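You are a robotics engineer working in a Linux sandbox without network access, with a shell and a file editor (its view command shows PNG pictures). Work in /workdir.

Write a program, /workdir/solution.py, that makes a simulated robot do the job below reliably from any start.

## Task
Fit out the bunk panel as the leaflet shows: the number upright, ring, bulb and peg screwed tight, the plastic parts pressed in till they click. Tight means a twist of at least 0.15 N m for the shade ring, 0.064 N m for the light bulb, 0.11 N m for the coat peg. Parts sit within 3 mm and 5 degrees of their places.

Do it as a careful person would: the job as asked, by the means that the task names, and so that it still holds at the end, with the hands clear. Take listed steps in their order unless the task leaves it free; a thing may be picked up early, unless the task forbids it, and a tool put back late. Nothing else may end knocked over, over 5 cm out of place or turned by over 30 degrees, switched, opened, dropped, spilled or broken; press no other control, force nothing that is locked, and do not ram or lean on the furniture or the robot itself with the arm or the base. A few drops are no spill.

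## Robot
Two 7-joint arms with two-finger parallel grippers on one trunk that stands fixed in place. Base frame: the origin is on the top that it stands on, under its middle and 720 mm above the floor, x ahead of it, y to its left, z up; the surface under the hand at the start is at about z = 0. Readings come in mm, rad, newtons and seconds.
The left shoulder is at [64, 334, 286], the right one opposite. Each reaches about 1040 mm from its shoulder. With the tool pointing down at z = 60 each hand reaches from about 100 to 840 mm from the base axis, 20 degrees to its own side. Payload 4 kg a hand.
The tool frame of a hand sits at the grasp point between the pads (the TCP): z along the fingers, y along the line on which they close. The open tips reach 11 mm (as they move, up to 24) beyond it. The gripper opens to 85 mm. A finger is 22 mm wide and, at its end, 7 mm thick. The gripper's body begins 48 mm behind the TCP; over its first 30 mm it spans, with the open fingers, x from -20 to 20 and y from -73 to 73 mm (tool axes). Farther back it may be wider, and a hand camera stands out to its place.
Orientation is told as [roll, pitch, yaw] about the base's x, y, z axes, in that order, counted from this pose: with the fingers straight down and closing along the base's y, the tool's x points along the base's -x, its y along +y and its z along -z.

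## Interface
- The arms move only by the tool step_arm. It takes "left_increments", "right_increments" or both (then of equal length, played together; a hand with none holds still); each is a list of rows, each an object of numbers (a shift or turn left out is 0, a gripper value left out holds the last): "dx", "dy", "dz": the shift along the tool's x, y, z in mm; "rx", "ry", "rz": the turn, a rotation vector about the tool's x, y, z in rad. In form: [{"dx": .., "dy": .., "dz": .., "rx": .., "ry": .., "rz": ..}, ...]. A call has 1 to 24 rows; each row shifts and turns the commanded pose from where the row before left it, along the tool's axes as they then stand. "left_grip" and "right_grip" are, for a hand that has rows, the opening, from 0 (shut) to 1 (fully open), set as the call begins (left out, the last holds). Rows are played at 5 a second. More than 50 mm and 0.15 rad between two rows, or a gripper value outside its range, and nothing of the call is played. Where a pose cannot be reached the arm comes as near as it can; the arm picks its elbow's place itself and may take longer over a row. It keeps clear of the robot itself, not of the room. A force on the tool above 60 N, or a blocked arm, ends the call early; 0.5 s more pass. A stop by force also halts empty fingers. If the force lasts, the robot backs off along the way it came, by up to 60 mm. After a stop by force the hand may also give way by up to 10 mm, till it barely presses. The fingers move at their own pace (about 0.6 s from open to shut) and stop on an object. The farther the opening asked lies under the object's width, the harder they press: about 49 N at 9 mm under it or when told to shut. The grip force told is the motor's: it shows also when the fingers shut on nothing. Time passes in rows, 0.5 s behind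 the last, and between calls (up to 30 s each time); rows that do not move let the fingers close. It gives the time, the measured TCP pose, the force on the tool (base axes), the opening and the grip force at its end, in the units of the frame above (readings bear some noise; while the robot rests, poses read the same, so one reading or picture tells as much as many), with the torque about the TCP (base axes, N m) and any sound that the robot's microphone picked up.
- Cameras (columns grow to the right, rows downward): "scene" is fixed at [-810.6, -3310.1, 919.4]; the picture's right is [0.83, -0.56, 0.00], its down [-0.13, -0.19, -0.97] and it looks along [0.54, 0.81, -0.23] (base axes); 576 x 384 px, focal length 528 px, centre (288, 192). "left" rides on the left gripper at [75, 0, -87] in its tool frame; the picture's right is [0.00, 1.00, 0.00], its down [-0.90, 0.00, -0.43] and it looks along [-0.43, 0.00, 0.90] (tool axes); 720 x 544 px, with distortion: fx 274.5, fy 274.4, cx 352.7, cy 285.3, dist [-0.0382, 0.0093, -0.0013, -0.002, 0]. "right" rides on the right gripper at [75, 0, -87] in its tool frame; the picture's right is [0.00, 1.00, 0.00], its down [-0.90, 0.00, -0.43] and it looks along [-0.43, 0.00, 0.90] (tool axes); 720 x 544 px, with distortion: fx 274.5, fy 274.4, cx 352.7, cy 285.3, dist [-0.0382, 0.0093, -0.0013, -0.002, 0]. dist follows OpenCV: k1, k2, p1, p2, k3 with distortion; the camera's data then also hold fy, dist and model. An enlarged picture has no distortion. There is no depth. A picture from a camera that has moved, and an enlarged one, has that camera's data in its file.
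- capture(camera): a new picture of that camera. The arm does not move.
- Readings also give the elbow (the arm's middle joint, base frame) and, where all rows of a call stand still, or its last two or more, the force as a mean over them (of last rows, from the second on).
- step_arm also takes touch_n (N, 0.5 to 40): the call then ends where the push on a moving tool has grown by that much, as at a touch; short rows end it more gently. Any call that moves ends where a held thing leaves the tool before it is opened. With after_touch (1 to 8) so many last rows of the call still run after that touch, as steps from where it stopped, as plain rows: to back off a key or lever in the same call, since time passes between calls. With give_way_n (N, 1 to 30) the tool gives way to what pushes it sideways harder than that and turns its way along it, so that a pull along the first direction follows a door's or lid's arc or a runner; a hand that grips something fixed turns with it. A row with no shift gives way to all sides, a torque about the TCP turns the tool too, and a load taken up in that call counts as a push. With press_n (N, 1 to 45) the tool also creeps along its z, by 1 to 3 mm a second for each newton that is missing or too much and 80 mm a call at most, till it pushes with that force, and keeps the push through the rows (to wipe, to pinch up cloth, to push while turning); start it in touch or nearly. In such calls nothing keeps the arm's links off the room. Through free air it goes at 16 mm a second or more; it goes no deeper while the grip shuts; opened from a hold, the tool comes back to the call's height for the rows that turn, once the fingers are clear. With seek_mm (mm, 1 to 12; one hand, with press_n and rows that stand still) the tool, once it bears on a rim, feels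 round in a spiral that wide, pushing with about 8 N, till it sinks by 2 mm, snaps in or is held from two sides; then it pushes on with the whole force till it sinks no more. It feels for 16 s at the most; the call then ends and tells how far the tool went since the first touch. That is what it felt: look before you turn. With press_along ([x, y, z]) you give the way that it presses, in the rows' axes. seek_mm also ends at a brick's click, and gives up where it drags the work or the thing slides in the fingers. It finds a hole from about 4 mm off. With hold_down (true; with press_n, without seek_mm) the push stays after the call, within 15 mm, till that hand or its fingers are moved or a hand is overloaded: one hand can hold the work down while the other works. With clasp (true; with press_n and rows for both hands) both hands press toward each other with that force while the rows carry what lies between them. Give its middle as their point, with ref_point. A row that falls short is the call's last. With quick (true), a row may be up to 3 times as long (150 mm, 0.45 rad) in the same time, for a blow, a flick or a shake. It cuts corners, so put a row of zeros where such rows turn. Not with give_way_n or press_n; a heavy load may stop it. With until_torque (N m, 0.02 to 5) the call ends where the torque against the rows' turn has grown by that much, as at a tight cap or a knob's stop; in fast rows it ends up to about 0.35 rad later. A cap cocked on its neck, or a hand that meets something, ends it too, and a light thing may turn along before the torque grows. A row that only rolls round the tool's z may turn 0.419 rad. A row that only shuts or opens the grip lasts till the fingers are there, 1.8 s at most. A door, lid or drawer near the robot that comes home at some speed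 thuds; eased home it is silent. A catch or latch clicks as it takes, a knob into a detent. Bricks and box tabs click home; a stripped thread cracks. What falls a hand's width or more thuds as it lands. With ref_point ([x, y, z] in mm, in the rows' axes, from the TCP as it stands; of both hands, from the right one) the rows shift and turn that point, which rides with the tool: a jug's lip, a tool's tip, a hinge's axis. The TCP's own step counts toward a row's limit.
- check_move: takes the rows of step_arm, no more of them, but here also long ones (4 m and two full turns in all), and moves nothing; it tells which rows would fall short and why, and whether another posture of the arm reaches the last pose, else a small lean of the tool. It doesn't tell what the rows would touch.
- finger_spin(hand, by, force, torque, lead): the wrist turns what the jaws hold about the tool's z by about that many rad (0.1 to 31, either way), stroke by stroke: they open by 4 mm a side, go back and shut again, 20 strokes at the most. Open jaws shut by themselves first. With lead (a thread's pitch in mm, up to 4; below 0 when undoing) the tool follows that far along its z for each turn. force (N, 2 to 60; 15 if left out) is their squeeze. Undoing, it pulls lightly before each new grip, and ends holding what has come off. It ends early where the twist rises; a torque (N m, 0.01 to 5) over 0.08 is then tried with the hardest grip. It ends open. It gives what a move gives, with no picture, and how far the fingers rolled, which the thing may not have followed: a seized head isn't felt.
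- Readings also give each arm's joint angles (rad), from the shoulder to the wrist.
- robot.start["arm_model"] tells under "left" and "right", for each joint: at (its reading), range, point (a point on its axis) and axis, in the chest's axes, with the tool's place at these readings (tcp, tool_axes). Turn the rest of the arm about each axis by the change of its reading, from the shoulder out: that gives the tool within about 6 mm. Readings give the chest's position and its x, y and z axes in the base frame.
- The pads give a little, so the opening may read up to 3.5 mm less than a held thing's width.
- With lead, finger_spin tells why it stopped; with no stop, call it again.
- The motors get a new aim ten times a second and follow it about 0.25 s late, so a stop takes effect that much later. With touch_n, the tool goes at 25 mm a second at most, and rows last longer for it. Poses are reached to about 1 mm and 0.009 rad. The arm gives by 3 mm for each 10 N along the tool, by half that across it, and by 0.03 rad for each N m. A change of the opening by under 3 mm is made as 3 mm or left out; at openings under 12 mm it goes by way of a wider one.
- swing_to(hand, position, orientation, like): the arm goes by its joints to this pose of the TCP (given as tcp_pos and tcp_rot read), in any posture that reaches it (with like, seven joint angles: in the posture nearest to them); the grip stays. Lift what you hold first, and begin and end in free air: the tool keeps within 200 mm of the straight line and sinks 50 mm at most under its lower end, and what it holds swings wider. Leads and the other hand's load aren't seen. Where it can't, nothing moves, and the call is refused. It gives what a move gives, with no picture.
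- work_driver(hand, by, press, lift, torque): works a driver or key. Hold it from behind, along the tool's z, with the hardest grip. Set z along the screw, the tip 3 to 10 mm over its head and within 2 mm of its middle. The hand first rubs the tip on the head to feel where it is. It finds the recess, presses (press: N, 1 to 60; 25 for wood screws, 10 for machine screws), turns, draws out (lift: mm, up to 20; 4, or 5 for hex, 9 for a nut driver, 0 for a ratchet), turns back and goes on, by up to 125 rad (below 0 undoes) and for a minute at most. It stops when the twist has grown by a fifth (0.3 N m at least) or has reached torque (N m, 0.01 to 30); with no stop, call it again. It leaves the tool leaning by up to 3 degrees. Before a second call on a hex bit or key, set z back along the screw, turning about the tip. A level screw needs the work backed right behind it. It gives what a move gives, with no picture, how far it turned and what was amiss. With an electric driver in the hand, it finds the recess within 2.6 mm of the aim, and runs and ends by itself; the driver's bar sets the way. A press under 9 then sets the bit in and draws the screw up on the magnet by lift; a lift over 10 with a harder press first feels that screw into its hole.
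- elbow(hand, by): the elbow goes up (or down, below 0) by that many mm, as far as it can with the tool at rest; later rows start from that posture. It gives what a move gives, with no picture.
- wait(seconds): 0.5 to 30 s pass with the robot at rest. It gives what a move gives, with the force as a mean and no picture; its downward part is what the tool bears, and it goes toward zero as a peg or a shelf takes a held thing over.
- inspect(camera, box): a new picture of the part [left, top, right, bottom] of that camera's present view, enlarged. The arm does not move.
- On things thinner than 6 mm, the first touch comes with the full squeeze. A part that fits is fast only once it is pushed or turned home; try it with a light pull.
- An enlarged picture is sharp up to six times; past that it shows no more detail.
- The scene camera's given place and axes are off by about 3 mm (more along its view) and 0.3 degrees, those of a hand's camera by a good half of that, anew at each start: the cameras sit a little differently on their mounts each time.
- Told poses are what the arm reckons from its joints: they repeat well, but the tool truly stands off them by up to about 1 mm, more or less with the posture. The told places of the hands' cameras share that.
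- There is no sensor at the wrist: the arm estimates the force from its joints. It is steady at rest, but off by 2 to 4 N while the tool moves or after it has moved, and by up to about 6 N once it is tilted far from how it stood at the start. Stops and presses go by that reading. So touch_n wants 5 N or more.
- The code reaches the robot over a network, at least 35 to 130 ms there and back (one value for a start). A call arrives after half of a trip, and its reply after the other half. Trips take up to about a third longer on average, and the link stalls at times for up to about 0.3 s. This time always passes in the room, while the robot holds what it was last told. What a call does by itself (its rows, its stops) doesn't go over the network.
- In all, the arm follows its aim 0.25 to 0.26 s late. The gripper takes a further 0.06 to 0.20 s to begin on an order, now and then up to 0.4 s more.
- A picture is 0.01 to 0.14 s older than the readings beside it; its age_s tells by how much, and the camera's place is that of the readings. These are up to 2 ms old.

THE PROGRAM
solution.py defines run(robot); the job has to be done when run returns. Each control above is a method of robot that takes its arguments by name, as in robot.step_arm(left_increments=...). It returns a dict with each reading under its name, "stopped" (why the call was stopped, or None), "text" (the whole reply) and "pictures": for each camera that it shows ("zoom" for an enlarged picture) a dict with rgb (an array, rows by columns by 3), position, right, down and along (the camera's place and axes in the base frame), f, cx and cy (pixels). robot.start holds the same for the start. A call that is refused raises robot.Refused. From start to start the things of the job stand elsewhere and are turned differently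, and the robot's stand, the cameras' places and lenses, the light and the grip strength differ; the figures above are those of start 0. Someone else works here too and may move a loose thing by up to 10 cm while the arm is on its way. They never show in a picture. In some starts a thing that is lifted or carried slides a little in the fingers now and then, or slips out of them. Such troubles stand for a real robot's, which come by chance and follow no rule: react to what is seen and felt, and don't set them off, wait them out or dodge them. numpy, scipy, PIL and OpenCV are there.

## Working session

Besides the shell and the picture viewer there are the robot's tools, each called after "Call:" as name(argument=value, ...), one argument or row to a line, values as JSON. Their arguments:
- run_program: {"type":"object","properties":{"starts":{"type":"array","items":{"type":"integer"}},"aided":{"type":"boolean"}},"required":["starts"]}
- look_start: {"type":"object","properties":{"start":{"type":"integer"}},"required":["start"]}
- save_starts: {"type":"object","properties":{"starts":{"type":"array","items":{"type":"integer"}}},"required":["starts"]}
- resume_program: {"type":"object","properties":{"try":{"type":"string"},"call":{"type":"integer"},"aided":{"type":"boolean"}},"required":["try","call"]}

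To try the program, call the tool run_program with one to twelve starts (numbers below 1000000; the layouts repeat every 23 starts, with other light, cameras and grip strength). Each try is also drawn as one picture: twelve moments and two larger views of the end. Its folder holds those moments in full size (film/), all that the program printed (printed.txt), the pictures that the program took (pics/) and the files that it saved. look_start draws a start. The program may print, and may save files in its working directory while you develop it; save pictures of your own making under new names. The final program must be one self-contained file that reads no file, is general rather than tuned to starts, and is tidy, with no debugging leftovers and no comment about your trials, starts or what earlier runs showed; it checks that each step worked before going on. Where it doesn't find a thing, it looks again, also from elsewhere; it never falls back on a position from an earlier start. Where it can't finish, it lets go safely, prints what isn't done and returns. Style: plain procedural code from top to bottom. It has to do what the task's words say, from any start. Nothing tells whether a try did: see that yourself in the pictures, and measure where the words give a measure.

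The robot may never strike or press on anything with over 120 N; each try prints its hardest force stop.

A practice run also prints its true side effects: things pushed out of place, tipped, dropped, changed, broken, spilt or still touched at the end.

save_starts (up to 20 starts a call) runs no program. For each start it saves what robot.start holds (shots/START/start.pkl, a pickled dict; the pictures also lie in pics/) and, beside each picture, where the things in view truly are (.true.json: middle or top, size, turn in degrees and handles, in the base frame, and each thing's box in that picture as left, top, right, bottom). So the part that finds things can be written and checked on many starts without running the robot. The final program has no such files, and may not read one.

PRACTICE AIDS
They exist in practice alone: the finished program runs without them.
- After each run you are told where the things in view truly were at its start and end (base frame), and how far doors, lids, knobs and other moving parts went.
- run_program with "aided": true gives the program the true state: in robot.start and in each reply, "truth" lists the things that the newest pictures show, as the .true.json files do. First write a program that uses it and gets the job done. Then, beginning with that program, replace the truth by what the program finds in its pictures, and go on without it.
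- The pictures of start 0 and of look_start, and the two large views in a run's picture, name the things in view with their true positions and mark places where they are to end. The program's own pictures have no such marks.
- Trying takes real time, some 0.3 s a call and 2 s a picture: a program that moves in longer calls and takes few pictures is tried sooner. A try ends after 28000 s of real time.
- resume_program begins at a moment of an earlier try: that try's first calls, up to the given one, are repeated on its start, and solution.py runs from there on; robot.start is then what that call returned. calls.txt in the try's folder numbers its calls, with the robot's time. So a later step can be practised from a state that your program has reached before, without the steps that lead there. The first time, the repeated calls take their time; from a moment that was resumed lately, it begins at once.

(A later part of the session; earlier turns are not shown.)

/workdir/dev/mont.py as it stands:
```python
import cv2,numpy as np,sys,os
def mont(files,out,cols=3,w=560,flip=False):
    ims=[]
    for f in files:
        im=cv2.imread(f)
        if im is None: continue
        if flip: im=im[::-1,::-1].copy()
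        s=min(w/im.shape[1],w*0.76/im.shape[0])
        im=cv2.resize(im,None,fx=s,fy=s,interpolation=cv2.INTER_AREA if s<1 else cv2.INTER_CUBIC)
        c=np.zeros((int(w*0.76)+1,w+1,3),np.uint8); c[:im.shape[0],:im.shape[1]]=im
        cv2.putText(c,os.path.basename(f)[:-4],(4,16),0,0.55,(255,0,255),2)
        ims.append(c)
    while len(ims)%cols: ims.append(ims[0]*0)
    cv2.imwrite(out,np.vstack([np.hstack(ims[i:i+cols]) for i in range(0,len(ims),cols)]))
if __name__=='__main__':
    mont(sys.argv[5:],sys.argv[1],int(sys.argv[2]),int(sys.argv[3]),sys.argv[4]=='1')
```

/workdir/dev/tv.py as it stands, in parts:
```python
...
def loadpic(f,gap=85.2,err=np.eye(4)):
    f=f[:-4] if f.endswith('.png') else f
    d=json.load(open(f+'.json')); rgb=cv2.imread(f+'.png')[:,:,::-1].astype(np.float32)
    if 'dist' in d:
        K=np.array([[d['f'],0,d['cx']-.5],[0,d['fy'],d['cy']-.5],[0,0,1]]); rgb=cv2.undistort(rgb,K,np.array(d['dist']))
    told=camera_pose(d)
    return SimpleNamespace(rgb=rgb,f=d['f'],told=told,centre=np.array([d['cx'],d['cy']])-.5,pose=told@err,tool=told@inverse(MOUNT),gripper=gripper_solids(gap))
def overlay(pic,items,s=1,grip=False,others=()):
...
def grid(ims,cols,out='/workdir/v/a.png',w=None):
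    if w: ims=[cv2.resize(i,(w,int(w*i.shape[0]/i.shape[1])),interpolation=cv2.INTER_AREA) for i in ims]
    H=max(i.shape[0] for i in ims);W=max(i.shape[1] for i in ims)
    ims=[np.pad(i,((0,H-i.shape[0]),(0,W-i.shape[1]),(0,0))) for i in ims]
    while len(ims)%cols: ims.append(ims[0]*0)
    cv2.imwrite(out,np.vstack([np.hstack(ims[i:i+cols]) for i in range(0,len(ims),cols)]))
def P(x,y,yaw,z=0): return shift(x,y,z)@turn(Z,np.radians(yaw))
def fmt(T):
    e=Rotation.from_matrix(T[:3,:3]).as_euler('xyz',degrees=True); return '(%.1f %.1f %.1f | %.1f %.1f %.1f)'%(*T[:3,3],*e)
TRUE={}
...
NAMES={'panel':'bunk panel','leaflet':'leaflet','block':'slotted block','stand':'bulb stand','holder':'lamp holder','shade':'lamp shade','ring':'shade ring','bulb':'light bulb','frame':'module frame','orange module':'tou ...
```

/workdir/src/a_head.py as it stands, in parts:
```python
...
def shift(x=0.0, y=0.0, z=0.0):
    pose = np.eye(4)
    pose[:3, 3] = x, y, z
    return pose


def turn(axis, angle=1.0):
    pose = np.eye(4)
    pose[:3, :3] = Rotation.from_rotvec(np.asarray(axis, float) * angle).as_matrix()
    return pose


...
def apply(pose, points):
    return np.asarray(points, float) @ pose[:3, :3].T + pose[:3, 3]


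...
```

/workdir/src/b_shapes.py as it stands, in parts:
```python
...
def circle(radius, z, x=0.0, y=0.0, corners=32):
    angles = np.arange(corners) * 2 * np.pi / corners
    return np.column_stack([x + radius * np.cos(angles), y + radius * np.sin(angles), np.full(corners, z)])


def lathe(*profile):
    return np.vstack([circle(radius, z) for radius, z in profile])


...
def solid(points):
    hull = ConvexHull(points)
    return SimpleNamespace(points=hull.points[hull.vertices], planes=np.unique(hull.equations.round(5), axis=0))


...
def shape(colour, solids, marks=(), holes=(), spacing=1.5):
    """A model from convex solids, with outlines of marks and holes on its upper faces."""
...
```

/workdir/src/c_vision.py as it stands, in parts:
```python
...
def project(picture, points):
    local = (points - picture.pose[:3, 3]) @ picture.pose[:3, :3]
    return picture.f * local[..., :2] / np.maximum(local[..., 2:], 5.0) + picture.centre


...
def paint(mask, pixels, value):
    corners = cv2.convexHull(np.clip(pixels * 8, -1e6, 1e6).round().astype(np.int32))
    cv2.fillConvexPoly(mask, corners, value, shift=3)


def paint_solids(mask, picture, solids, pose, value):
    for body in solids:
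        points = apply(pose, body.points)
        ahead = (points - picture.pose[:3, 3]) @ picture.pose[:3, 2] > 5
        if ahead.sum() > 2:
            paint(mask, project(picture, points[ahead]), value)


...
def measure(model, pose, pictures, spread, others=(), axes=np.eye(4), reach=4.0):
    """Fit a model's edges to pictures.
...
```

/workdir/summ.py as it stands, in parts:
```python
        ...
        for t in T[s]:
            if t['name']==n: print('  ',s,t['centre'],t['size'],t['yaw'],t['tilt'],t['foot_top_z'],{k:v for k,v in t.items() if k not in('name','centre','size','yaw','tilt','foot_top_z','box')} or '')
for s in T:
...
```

View /workdir/v/a.png

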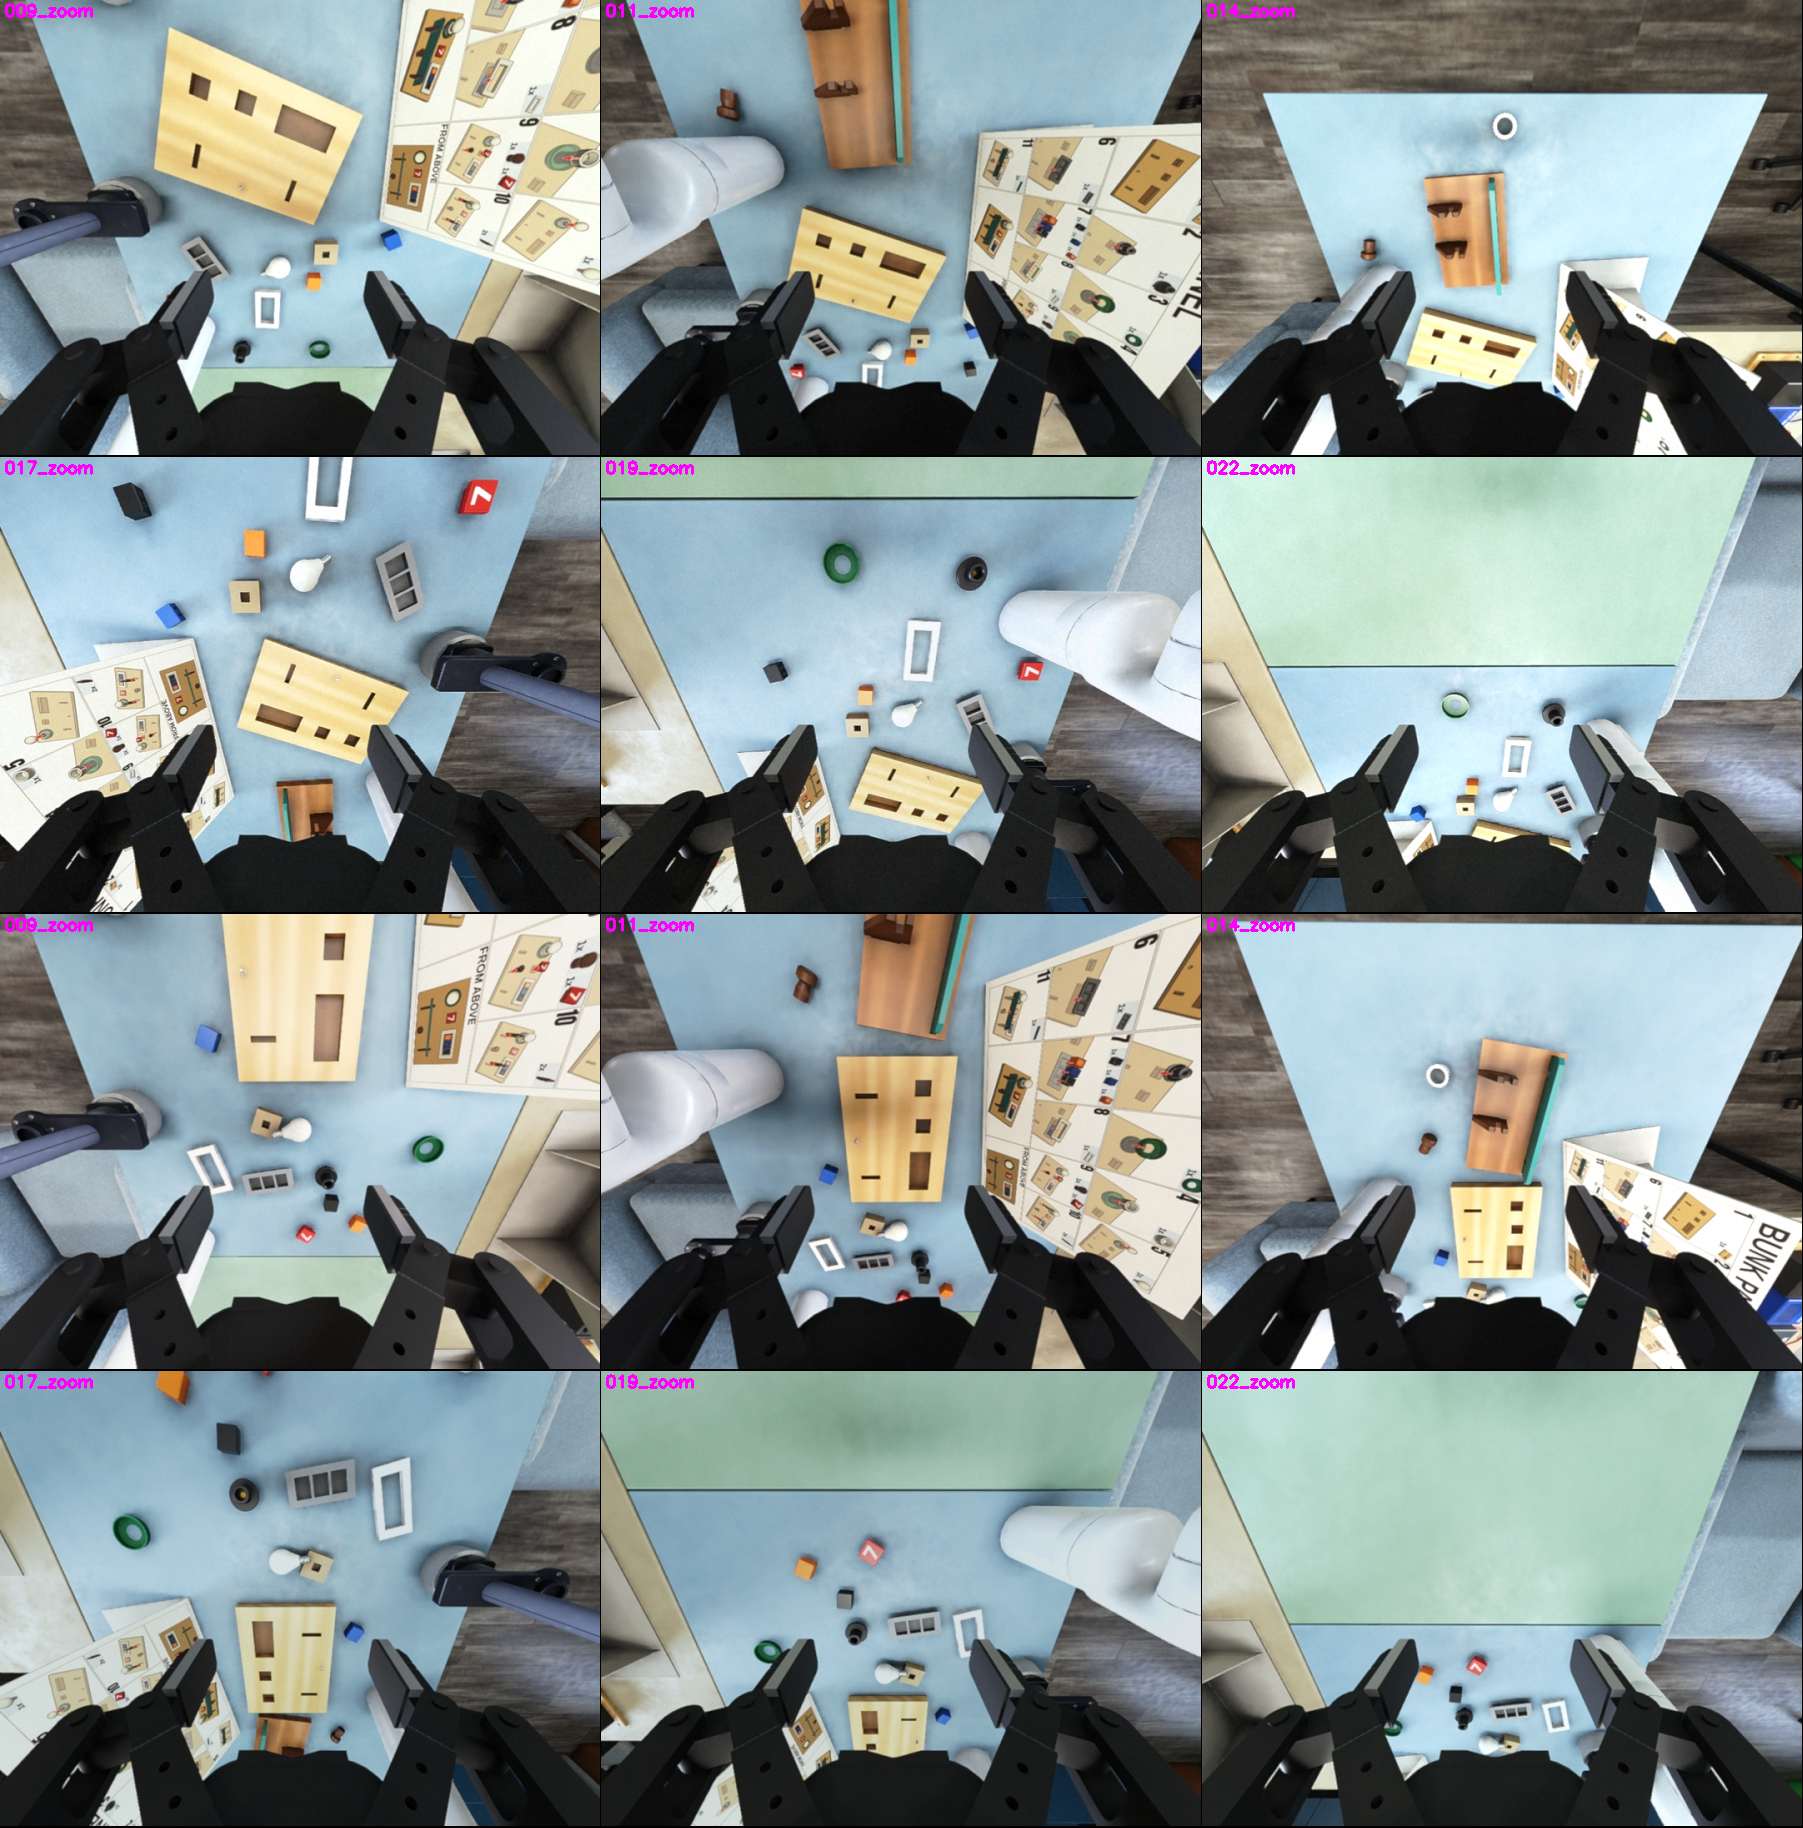

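```bash
cd /workdir; cat >> dev/tv.py <<'E'
def survey_sets():
    out={}
    for d in sorted(glob.glob('/workdir/runs/00[78]_start*')):
        s=int(d.split('start')[1]); out[s]=sorted(glob.glob(d+'/pics/*_zoom.png'))
    return out
E
cat > dev/t_col.py <<'E'
exec(open('/workdir/dev/tv.py').read())
import matplotlib; matplotlib.use('Agg'); import matplotlib.pyplot as plt
data={}
for s,fs in survey_sets().items():
    T=TRUE[s%23]
    for f in fs:
        p=loadpic(f); H,W=p.rgb.shape[:2]
        m=np.ones((H,W),np.uint8); paint_solids(m,p,p.gripper,p.tool,0); m=cv2.erode(m,np.ones((15,15)))
        paint_solids(m,p,FIXTURES.solids,np.eye(4),0)
        if 'leaflet' in T: paint_solids(m,p,SHAPES['leaflet'].solids,P(*T['leaflet']['centre'][:2],T['leaflet']['yaw']),0)
        tb=np.zeros((H,W),np.uint8); paint_solids(tb,p,[solid(box(600,1300,-1,0,300,0))],np.eye(4),1)
        px=p.rgb[(tb&m)>0]; px=px[(px[:,2]>px[:,0]*1.08)&(px[:,2]>90)]
        table=np.median(px,axis=0)
        n=cv2.GaussianBlur(p.rgb,(0,0),0.7)/table*np.array([160,195,220.])
        data.setdefault('table',[]).append((n[(tb&m)>0][::97]))
        data.setdefault('_t',[]).append(table[None])
        for k,nm in NAMES.items():
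            if nm not in T or k=='leaflet': continue
            t=T[nm]; mm=np.zeros((H,W),np.uint8)
            if t['tilt']<5 and k not in('ring',):
                pose=P(*t['centre'][:2],t['yaw'],t['foot_top_z'][0]); paint_solids(mm,p,SHAPES[k].solids,pose,1)
                for h in SHAPES[k].holes: paint(mm,project(p,apply(pose,h)),0)
                if k=='shade': paint(mm,project(p,apply(pose,circle(16,2))),0)
                mm=cv2.erode(mm,np.ones((5,5) if k!='ledge' else (7,7)))
            elif k=='ring':
                pose=P(*t['centre'][:2],0)
                for q in project(p,apply(pose,circle(15.5,22))).round().astype(int):
                    if 0<=q[0]<W and 0<=q[1]<H: mm[q[1],q[0]]=1
            else:
                paint_solids(mm,p,[solid(box(12,12,-6,6))],shift(*t['centre']),1)
            v=n[(mm&m)>0]
            if len(v): data.setdefault(k,[]).append(v[np.random.permutation(len(v))[:60]])
print(np.percentile(np.vstack(data['_t']),[0,10,50,90,100],axis=0).round())
del data['_t']
fig,ax=plt.subplots(6,6,figsize=(18,16)); ax=ax.ravel()
for i,(k,v) in enumerate(data.items()):
    v=np.vstack(v); hsv=cv2.cvtColor((v/255).astype(np.float32)[None],cv2.COLOR_RGB2HSV)[0]
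    c=np.clip(v/255,0,1); h=(hsv[:,0]+30)%360-30
    ax[2*i].scatter(h,hsv[:,1],c=c,s=3); ax[2*i].set_title(k+' H/S'); ax[2*i].set_xlim(-30,330); ax[2*i].set_ylim(0,1); ax[2*i].grid(alpha=.3);ax[2*i].set_facecolor('#f8f')
    ax[2*i+1].scatter(hsv[:,2],hsv[:,1],c=c,s=3); ax[2*i+1].set_title('V/S'); ax[2*i+1].set_xlim(0,1.6); ax[2*i+1].set_ylim(0,1); ax[2*i+1].grid(alpha=.3);ax[2*i+1].set_facecolor('#f8f')
plt.tight_layout(); plt.savefig('/workdir/v/a.png',dpi=95)
E
python3 -c "import matplotlib" && python3 dev/t_col.py
```

```text
Traceback (most recent call last):
  File "<string>", line 1, in <module>
    import matplotlib
ModuleNotFoundError: No module named 'matplotlib'
```

```bash
cd /workdir; python3 - <<'E'
s=open('dev/t_col.py').read()
s=s.replace("import matplotlib; matplotlib.use('Agg'); import matplotlib.pyplot as plt\n","")
i=s.index('fig,ax')
s=s[:i]+'''
ims=[]
for k,v in data.items():
    v=np.vstack(v); hsv=cv2.cvtColor((v/255).astype(np.float32)[None],cv2.COLOR_RGB2HSV)[0]
    h=(hsv[:,0]+30)%360-30
    for x,lo,hi,tk,nm in((h,-30,330,np.arange(0,330,30),'H'),(hsv[:,2],0,1.6,np.arange(0,1.6,.2),'V')):
        im=np.full((270,300,3),(255,190,255),np.uint8)
        for t in tk:
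            u=int((t-lo)/(hi-lo)*300); cv2.line(im,(u,0),(u,250),(200,150,200)); cv2.putText(im,'%g'%round(t,1),(u-8,264),0,.3,(0,0,0))
        for t in np.arange(0,1.01,.2): cv2.line(im,(0,int(250-250*t)),(300,int(250-250*t)),(200,150,200))
        for a,b,c in zip(x,hsv[:,1],v): cv2.circle(im,(int((a-lo)/(hi-lo)*300),int(250-250*b)),1,tuple(float(min(z*.8,255)) for z in c[::-1]),-1)
        cv2.putText(im,k+' '+nm+'/S',(120,14),0,.5,(0,0,0)); im[:,-1]=0; im[-1]=0; ims.append(im)
grid(ims,6)
'''
open('dev/t_col.py','w').write(s)
E
python3 dev/t_col.py
```

```text
[[ 95. 114. 125.]
 [136. 166. 181.]
 [164. 192. 206.]
 [199. 229. 241.]
 [223. 253. 254.]]
```

View /workdir/v/a.png

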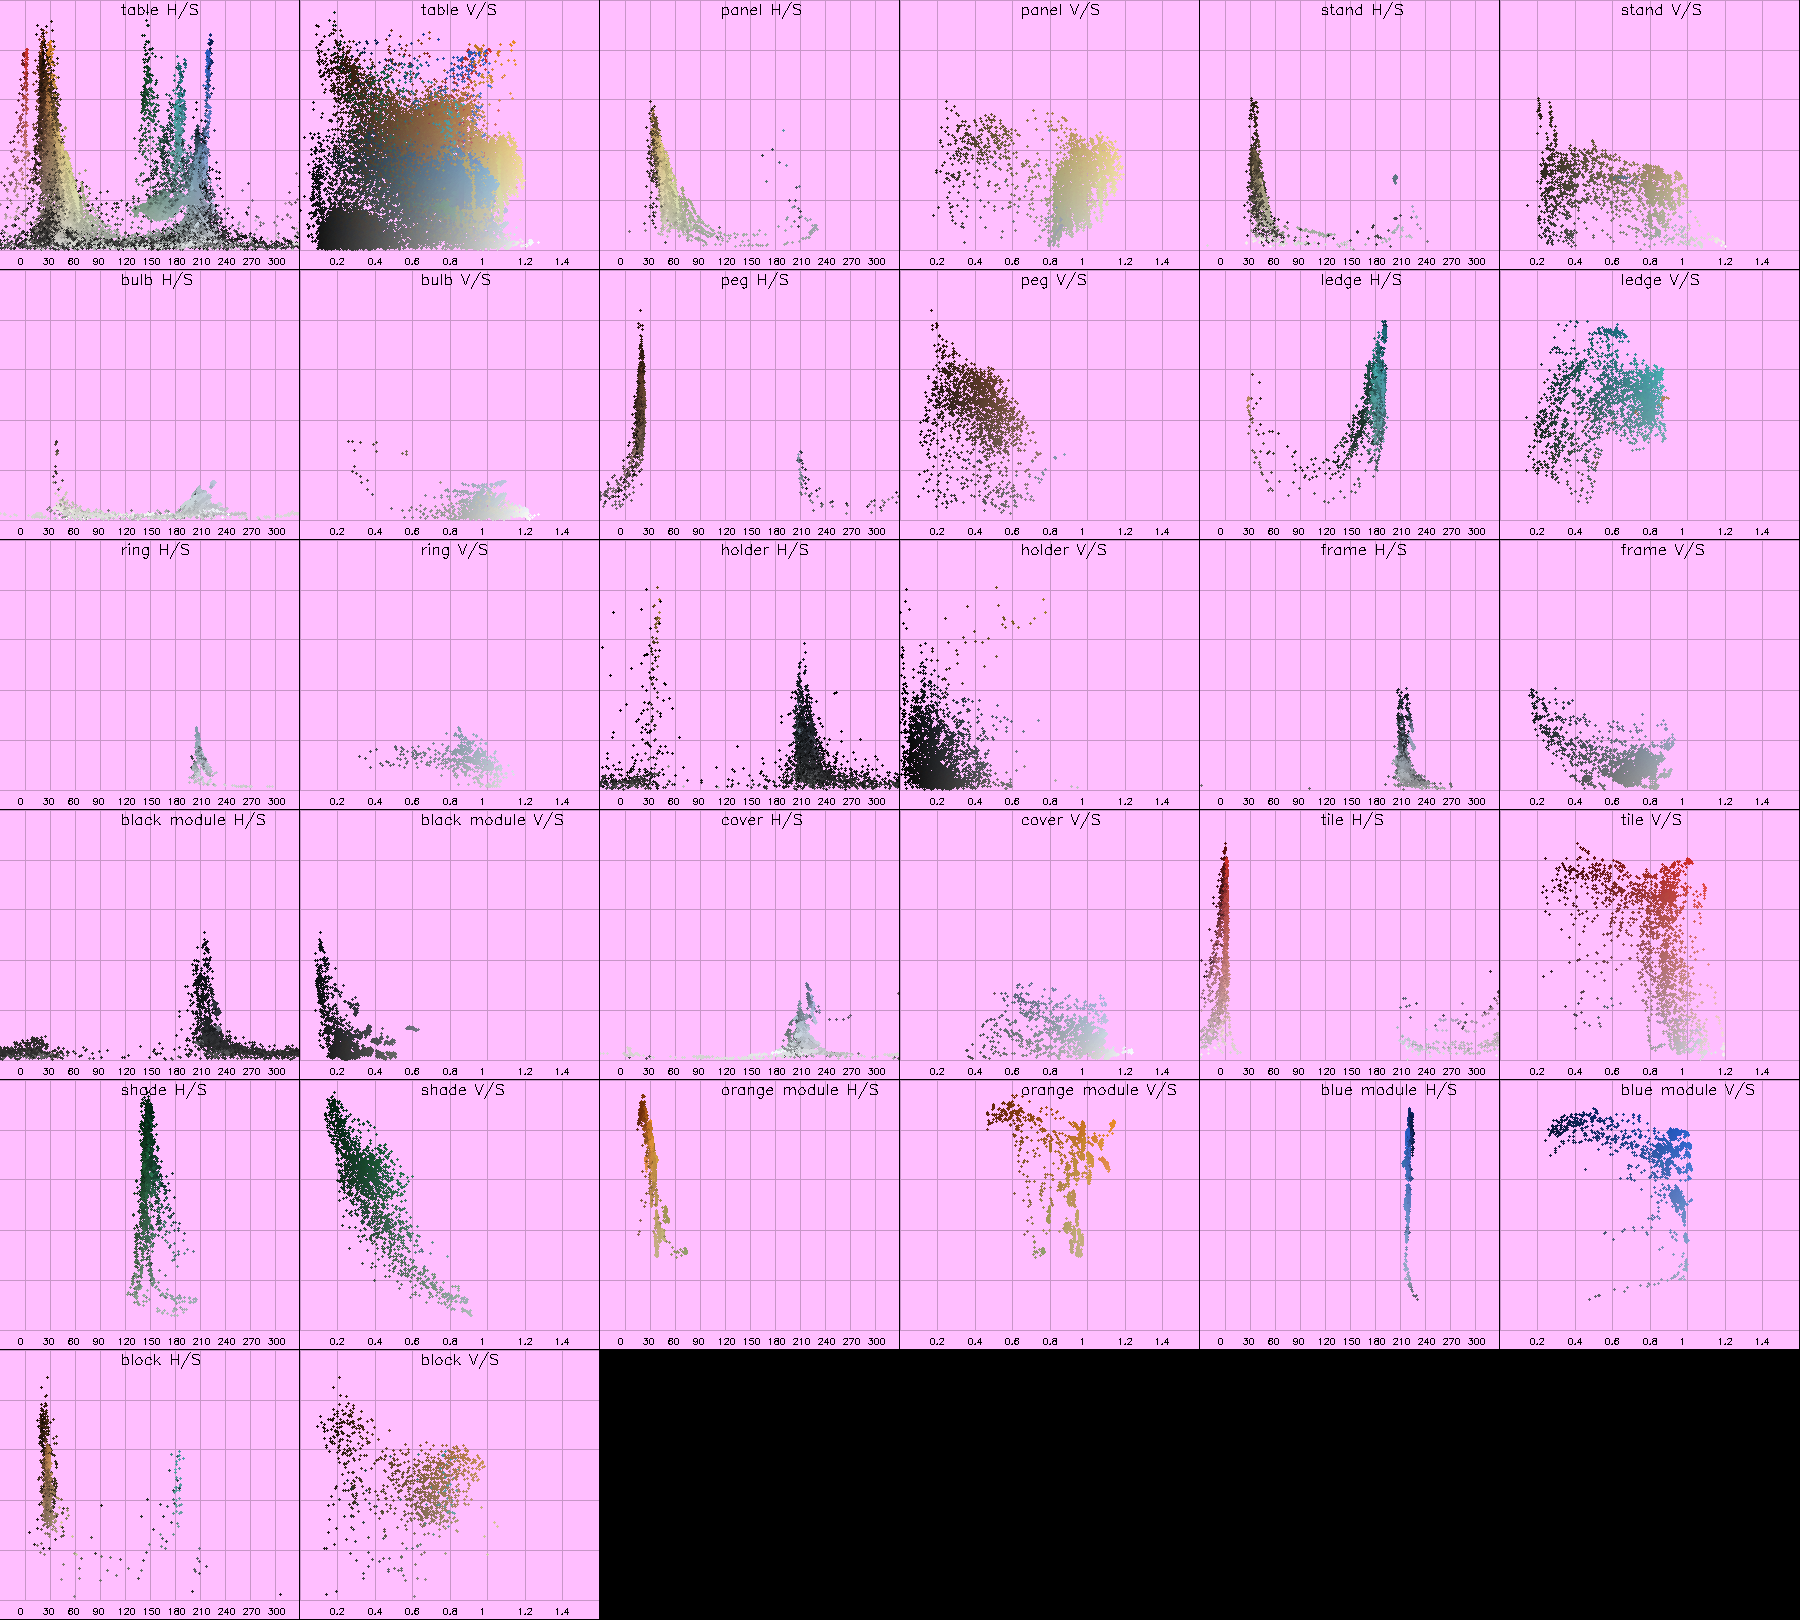

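```bash
cd /workdir; grep -A23 "^light bulb" summ.txt; grep -A23 "^coat peg" summ.txt | awk '{print $1,$2,$3,$4,$8,$9,$10,$11}' | tr '\n' ';'; echo; for n in "touch switch" "wide port" "slim port"; do grep -A23 "^$n" summ.txt | grep -v " 90 \[0.0, 24" ; done; for n in "lamp holder" "lamp shade" "shade ring" "module frame" "cover plate"; do grep -A23 "^$n" summ.txt | grep -v " 0 \[0.0, " ; done
```

```text
light bulb
   0 [55.0, -154.0, 18.0] [45.0, 45.0, 76.0] -164.0 71 [-20.0, 56.0] 
   1 [225.0, -170.0, 18.0] [45.0, 45.0, 76.0] -95.0 71 [-16.0, 51.0] 
   2 [266.0, -146.0, 18.0] [45.0, 45.0, 76.0] -68.0 71 [-24.0, 59.0] 
   4 [291.0, -35.0, 18.0] [45.0, 45.0, 76.0] 148.0 71 [-16.0, 51.0] 
   5 [349.0, -199.0, 18.0] [45.0, 45.0, 76.0] 126.0 71 [-23.0, 58.0] 
   6 [499.0, -368.0, 18.0] [45.0, 45.0, 76.0] 75.0 71 [-24.0, 59.0] 
   7 [124.0, 118.0, 18.0] [45.0, 45.0, 76.0] -13.0 71 [-24.0, 59.0] 
   8 [259.0, -126.0, 18.0] [45.0, 45.0, 76.0] -120.0 71 [-16.0, 51.0] 
   9 [249.0, -115.0, 18.0] [45.0, 45.0, 76.0] 80.0 71 [-16.0, 51.0] 
   10 [209.0, -387.0, 18.0] [45.0, 45.0, 76.0] 114.0 71 [-24.0, 60.0] 
   11 [267.0, -21.0, 18.0] [45.0, 45.0, 76.0] -90.0 71 [-16.0, 51.0] 
   12 [445.0, -315.0, 18.0] [45.0, 45.0, 76.0] 74.0 71 [-16.0, 51.0] 
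   13 [394.0, -412.0, 42.0] [45.0, 45.0, 76.0] -104.0 0 [4.0, 80.0] 
   14 [320.0, -270.0, 18.0] [45.0, 45.0, 76.0] 86.0 71 [-24.0, 59.0] 
   15 [86.0, -428.0, 18.0] [45.0, 45.0, 76.0] 42.0 71 [-16.0, 51.0] 
   16 [330.0, -405.0, 18.0] [45.0, 45.0, 76.0] 30.0 71 [-23.0, 58.0] 
   17 [446.0, -140.0, 18.0] [45.0, 45.0, 76.0] 82.0 71 [-16.0, 51.0] 
   18 [303.0, -25.0, 25.0] [45.0, 45.0, 76.0] 3.0 98 [-3.0, 53.0] 
   19 [441.0, -99.0, 17.0] [45.0, 45.0, 76.0] 38.0 72 [-21.0, 55.0] 
   20 [392.0, -111.0, 18.0] [45.0, 45.0, 76.0] 86.0 71 [-16.0, 51.0] 
   21 [420.0, -101.0, 17.0] [45.0, 45.0, 76.0] -57.0 72 [-21.0, 55.0] 
   22 [348.0, -113.0, 42.0] [45.0, 45.0, 76.0] -55.0 0 [4.0, 80.0] 
module frame
coat peg      ;0 [447.0, 141.0, 14.0] -174.0 80 [-5.0, 32.0];1 [417.0, 398.0, 14.0] -117.0 80 [-5.0, 32.0];3 [462.0, 461.0, 14.0] 164.0 80 [-5.0, 32.0];4 [138.0, 500.0, 14.0] -98.0 80 [-5.0, 32.0];5 [113.0, 561.0, 14.0] -154.0 80 [-5.0, 32.0];6 [407.0, 394.0, 14.0] -165.0 80 [-5.0, 32.0];7 [404.0, 517.0, 14.0] -155.0 80 [-5.0, 32.0];9 [376.0, 524.0, 14.0] -20.0 80 [-5.0, 32.0];10 [351.0, 63.0, 14.0] -6.0 80 [-5.0, 32.0];11 [527.0, 630.0, 14.0] -168.0 80 [-5.0, 32.0];12 [555.0, 237.0, 14.0] -22.0 80 [-5.0, 32.0];13 [412.0, 190.0, 14.0] -38.0 80 [-5.0, 32.0];15 [467.0, 231.0, 14.0] 38.0 80 [-5.0, 32.0];16 [437.0, 543.0, 14.0] 105.0 80 [-5.0, 32.0];17 [351.0, 319.0, 14.0] 59.0 80 [-5.0, 32.0];18 [171.0, 463.0, 14.0] -122.0 80 [-5.0, 32.0];20 [427.0, 280.0, 14.0] -61.0 80 [-5.0, 32.0];21 [303.0, 605.0, 14.0] 132.0 80 [-5.0, 32.0];cover plate      ;0 [130.0, -550.0, 6.0] 103.0 0 [0.0, 12.0];1 [75.0, -195.0, 6.0] -12.0 0 [0.0, 12.0];2 [245.0, -270.0, 6.0] 87.0 0 [0.0, 12.0];3 [97.0, -172.0, 6.0] 46.0 0 [0.0, 12.0];
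touch switch module
wide port module
wide port module
   6 [263.0, -305.0, 15.0] [24.0, 32.0, 30.0] -63.0 0 [0.0, 30.0] 
0 [375.7, -21.0, 258.1] [0.0, 0.0, 0.0] [389.4, -510.6, 309.8] [-0.002, 0.002, 0.0] [-0.1, 0.1, 285.8] [ -810.6 -3310.1   919.4] 274.5
1 [428.7, 530.0, 287.0] [-0.002, 0.002, 0.0] [375.0, 31.4, 334.9] [0.0, 0.0, 0.0] [-0.1, 0.0, 285.8] [-108.6   24.3  800.6] 274.5
2 [378.3, 542.1, 339.4] [-0.002, -0.002, 0.002] [374.5, 36.4, 272.5] [0.0, 0.0, 0.0] [0.1, -0.1, 286.0] [ -778.2 -2831.6  1355.3] 274.5
slim port module
slotted block
   1 [266.0, 502.0, 9.0] [244.0, 144.0, 18.0] -86.0 0 [0.0, 18.0] 
lamp holder
lamp shade
leaflet
shade ring
shelf bracket
   0 [131.0, 159.0, 40.0] [9.0, 64.0, 71.0] -71.0 0 [4.0, 75.0] 
   0 [157.0, 83.0, 40.0] [9.0, 64.0, 71.0] -71.0 0 [4.0, 75.0] 
module frame
phone ledge
   0 [239.0, 122.0, 38.0] [230.0, 9.0, 68.0] -71.0 0 [4.0, 72.0] 
cover plate
```

```bash
cd /workdir; python3 dev/mont.py v/a.png 3 560 0 runs/004_start0/{blue_t,orange_t,bulb_t,peg_s2,peg_s3,holder_t,ring_s,stand_t,block_s}.png
```

```text
(no output)
```

View /workdir/v/a.png

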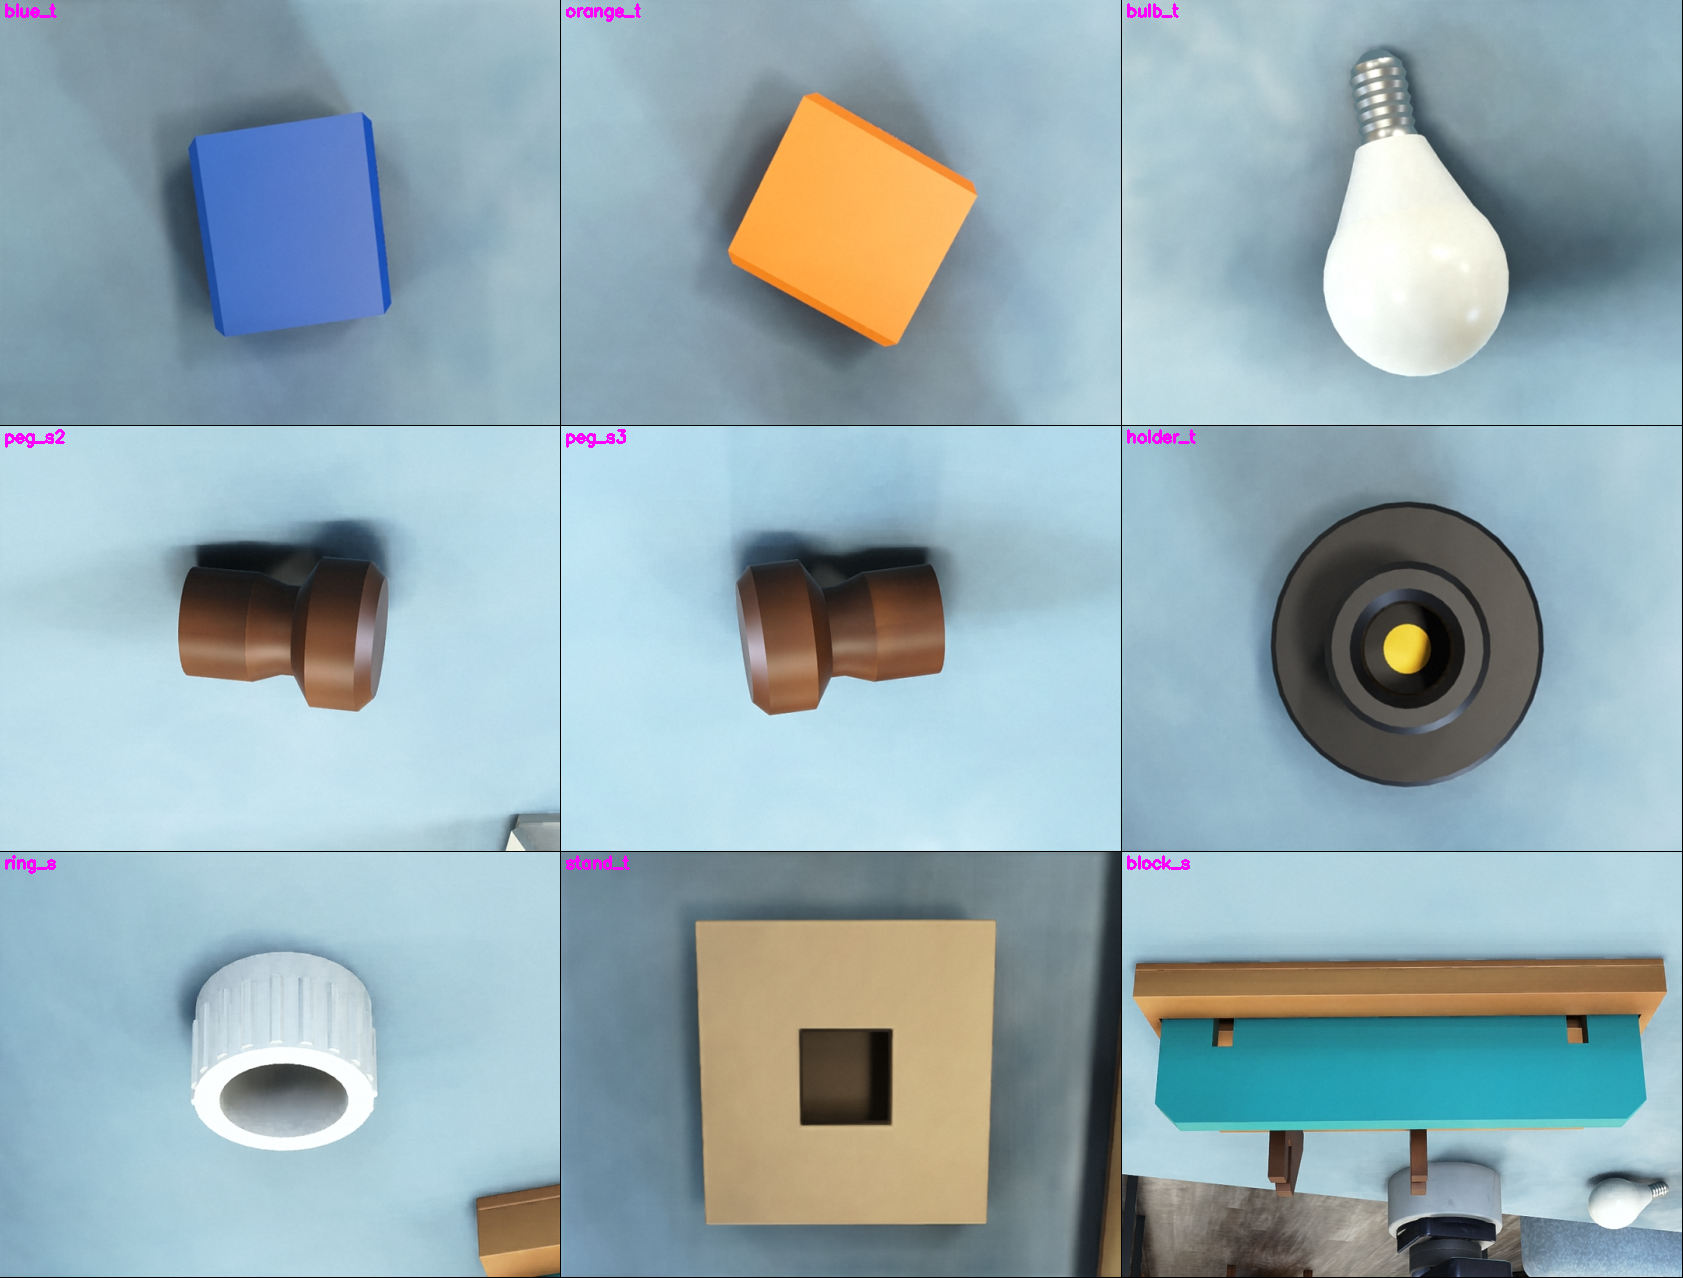

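```bash
cd /workdir; cat > dev/t_fit.py <<'E'
exec(open('/workdir/dev/tv.py').read())
R='/workdir/runs/004_start0/'
ims=[]
def lying(m,x,y,yaw,axis,ang):
    T=turn(Z,np.radians(yaw))@turn(axis,np.radians(ang)); c=apply(T,m.middle); return shift(x-c[0],y-c[1],-apply(T,m.corners)[:,2].min())@T
sp=np.array([4,4,1.5,.01,.01,.1])
mod=shape('blue',[np.vstack([box(24,32,1.5,28.5),box(21,29,0,30)])])
for f,k in(('blue_t','blue module'),('orange_t','orange module')):
    p=loadpic(R+f); t=TRUE[0][NAMES[k]]; res=[]
    for yaw in range(0,180,15):
        T,a=measure(mod,lying(mod,*t['centre'][:2],yaw,Y,90),[p],sp); res.append((a,yaw,T))
    res.sort(key=lambda r:-r[0]); print(k,[(round(a,2),y) for a,y,T in res[:6]],apply(res[0][2],mod.middle).round(1))
    ims.append(overlay(p,[(mod,res[0][2])]))
peg=shape('brown',[lathe((11,0),(11,14),(8.3,23)),lathe((8.3,23),(15,27),(15,37),(12,40))])
for f in('peg_s2','peg_t'):
    p=loadpic(R+f); t=TRUE[0][NAMES['peg']]; res=[]
    for yaw in range(0,360,15):
        T,a=measure(peg,lying(peg,*t['centre'][:2],yaw,Y,81.6),[p],sp*[1,1,1,3,3,1]); res.append((a,yaw,T))
    res.sort(key=lambda r:-r[0]); print([(round(a,2),y) for a,y,T in res[:6]],apply(res[0][2],peg.middle).round(1),res[0][2][2,2])
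    ims.append(overlay(p,[(peg,res[0][2])]))
GL=[(22.5*np.cos(a),53.5+22.5*np.sin(a)) for a in np.radians(np.arange(-45,89,12))]
bulb=shape('white',[lathe((3.5,0),(6.8,3),(6.8,20)),lathe((8.3,20),(17,40)),lathe(*GL)],spacing=3.)
p=loadpic(R+'bulb_t'); t=TRUE[0][NAMES['bulb']]; res=[]
for yaw in range(0,360,15):
    T,a=measure(bulb,lying(bulb,*t['centre'][:2],yaw,Y,71),[p],sp*[1,1,1,2,2,1]); res.append((a,yaw,T))
res.sort(key=lambda r:-r[0]); print([(round(a,2),y) for a,y,T in res[:6]],apply(res[0][2],bulb.middle).round(1),res[0][2][2,2])
ims.append(overlay(p,[(bulb,res[0][2])]))
sh=shape('green',[lathe((27.3,0),(29.2,13))])
p=loadpic(R+'shade_t'); T,a=measure(sh,P(547,-604,0),[p],sp); print(a,fmt(T)); ims.append(overlay(p,[(sh,T)]))
grid(ims,3,w=620)
E
python3 dev/t_fit.py
```

```text
blue module [(0.96, 90), (0.96, 105), (0.42, 15), (0.41, 0), (0.24, 75), (0.21, 30)] [ 407.9 -663.3   13.6]
orange module [(0.98, 165), (0.98, 150), (0.98, 135), (0.41, 75), (0.41, 60), (0.22, 45)] [ 331.3 -696.6   14. ]
[(0.89, 15), (0.89, 0), (0.31, 135), (0.3, 120), (0.29, 345), (0.29, 150)] [447.5 144.1  12.8] 0.17424077086651407
[(0.92, 0), (0.92, 15), (0.35, 180), (0.28, 195), (0.25, 345), (0.25, 165)] [445.6 141.2  15.6] 0.1766985177192941
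[(0.68, 105), (0.55, 90), (0.46, 120), (0.41, 75), (0.18, 300), (0.17, 330)] [  54.8 -153.6   19.6] 0.33971167185559814
0.8997481609474685 (549.3 -602.8 3.0 | 0.0 -0.0 -2.8)
```

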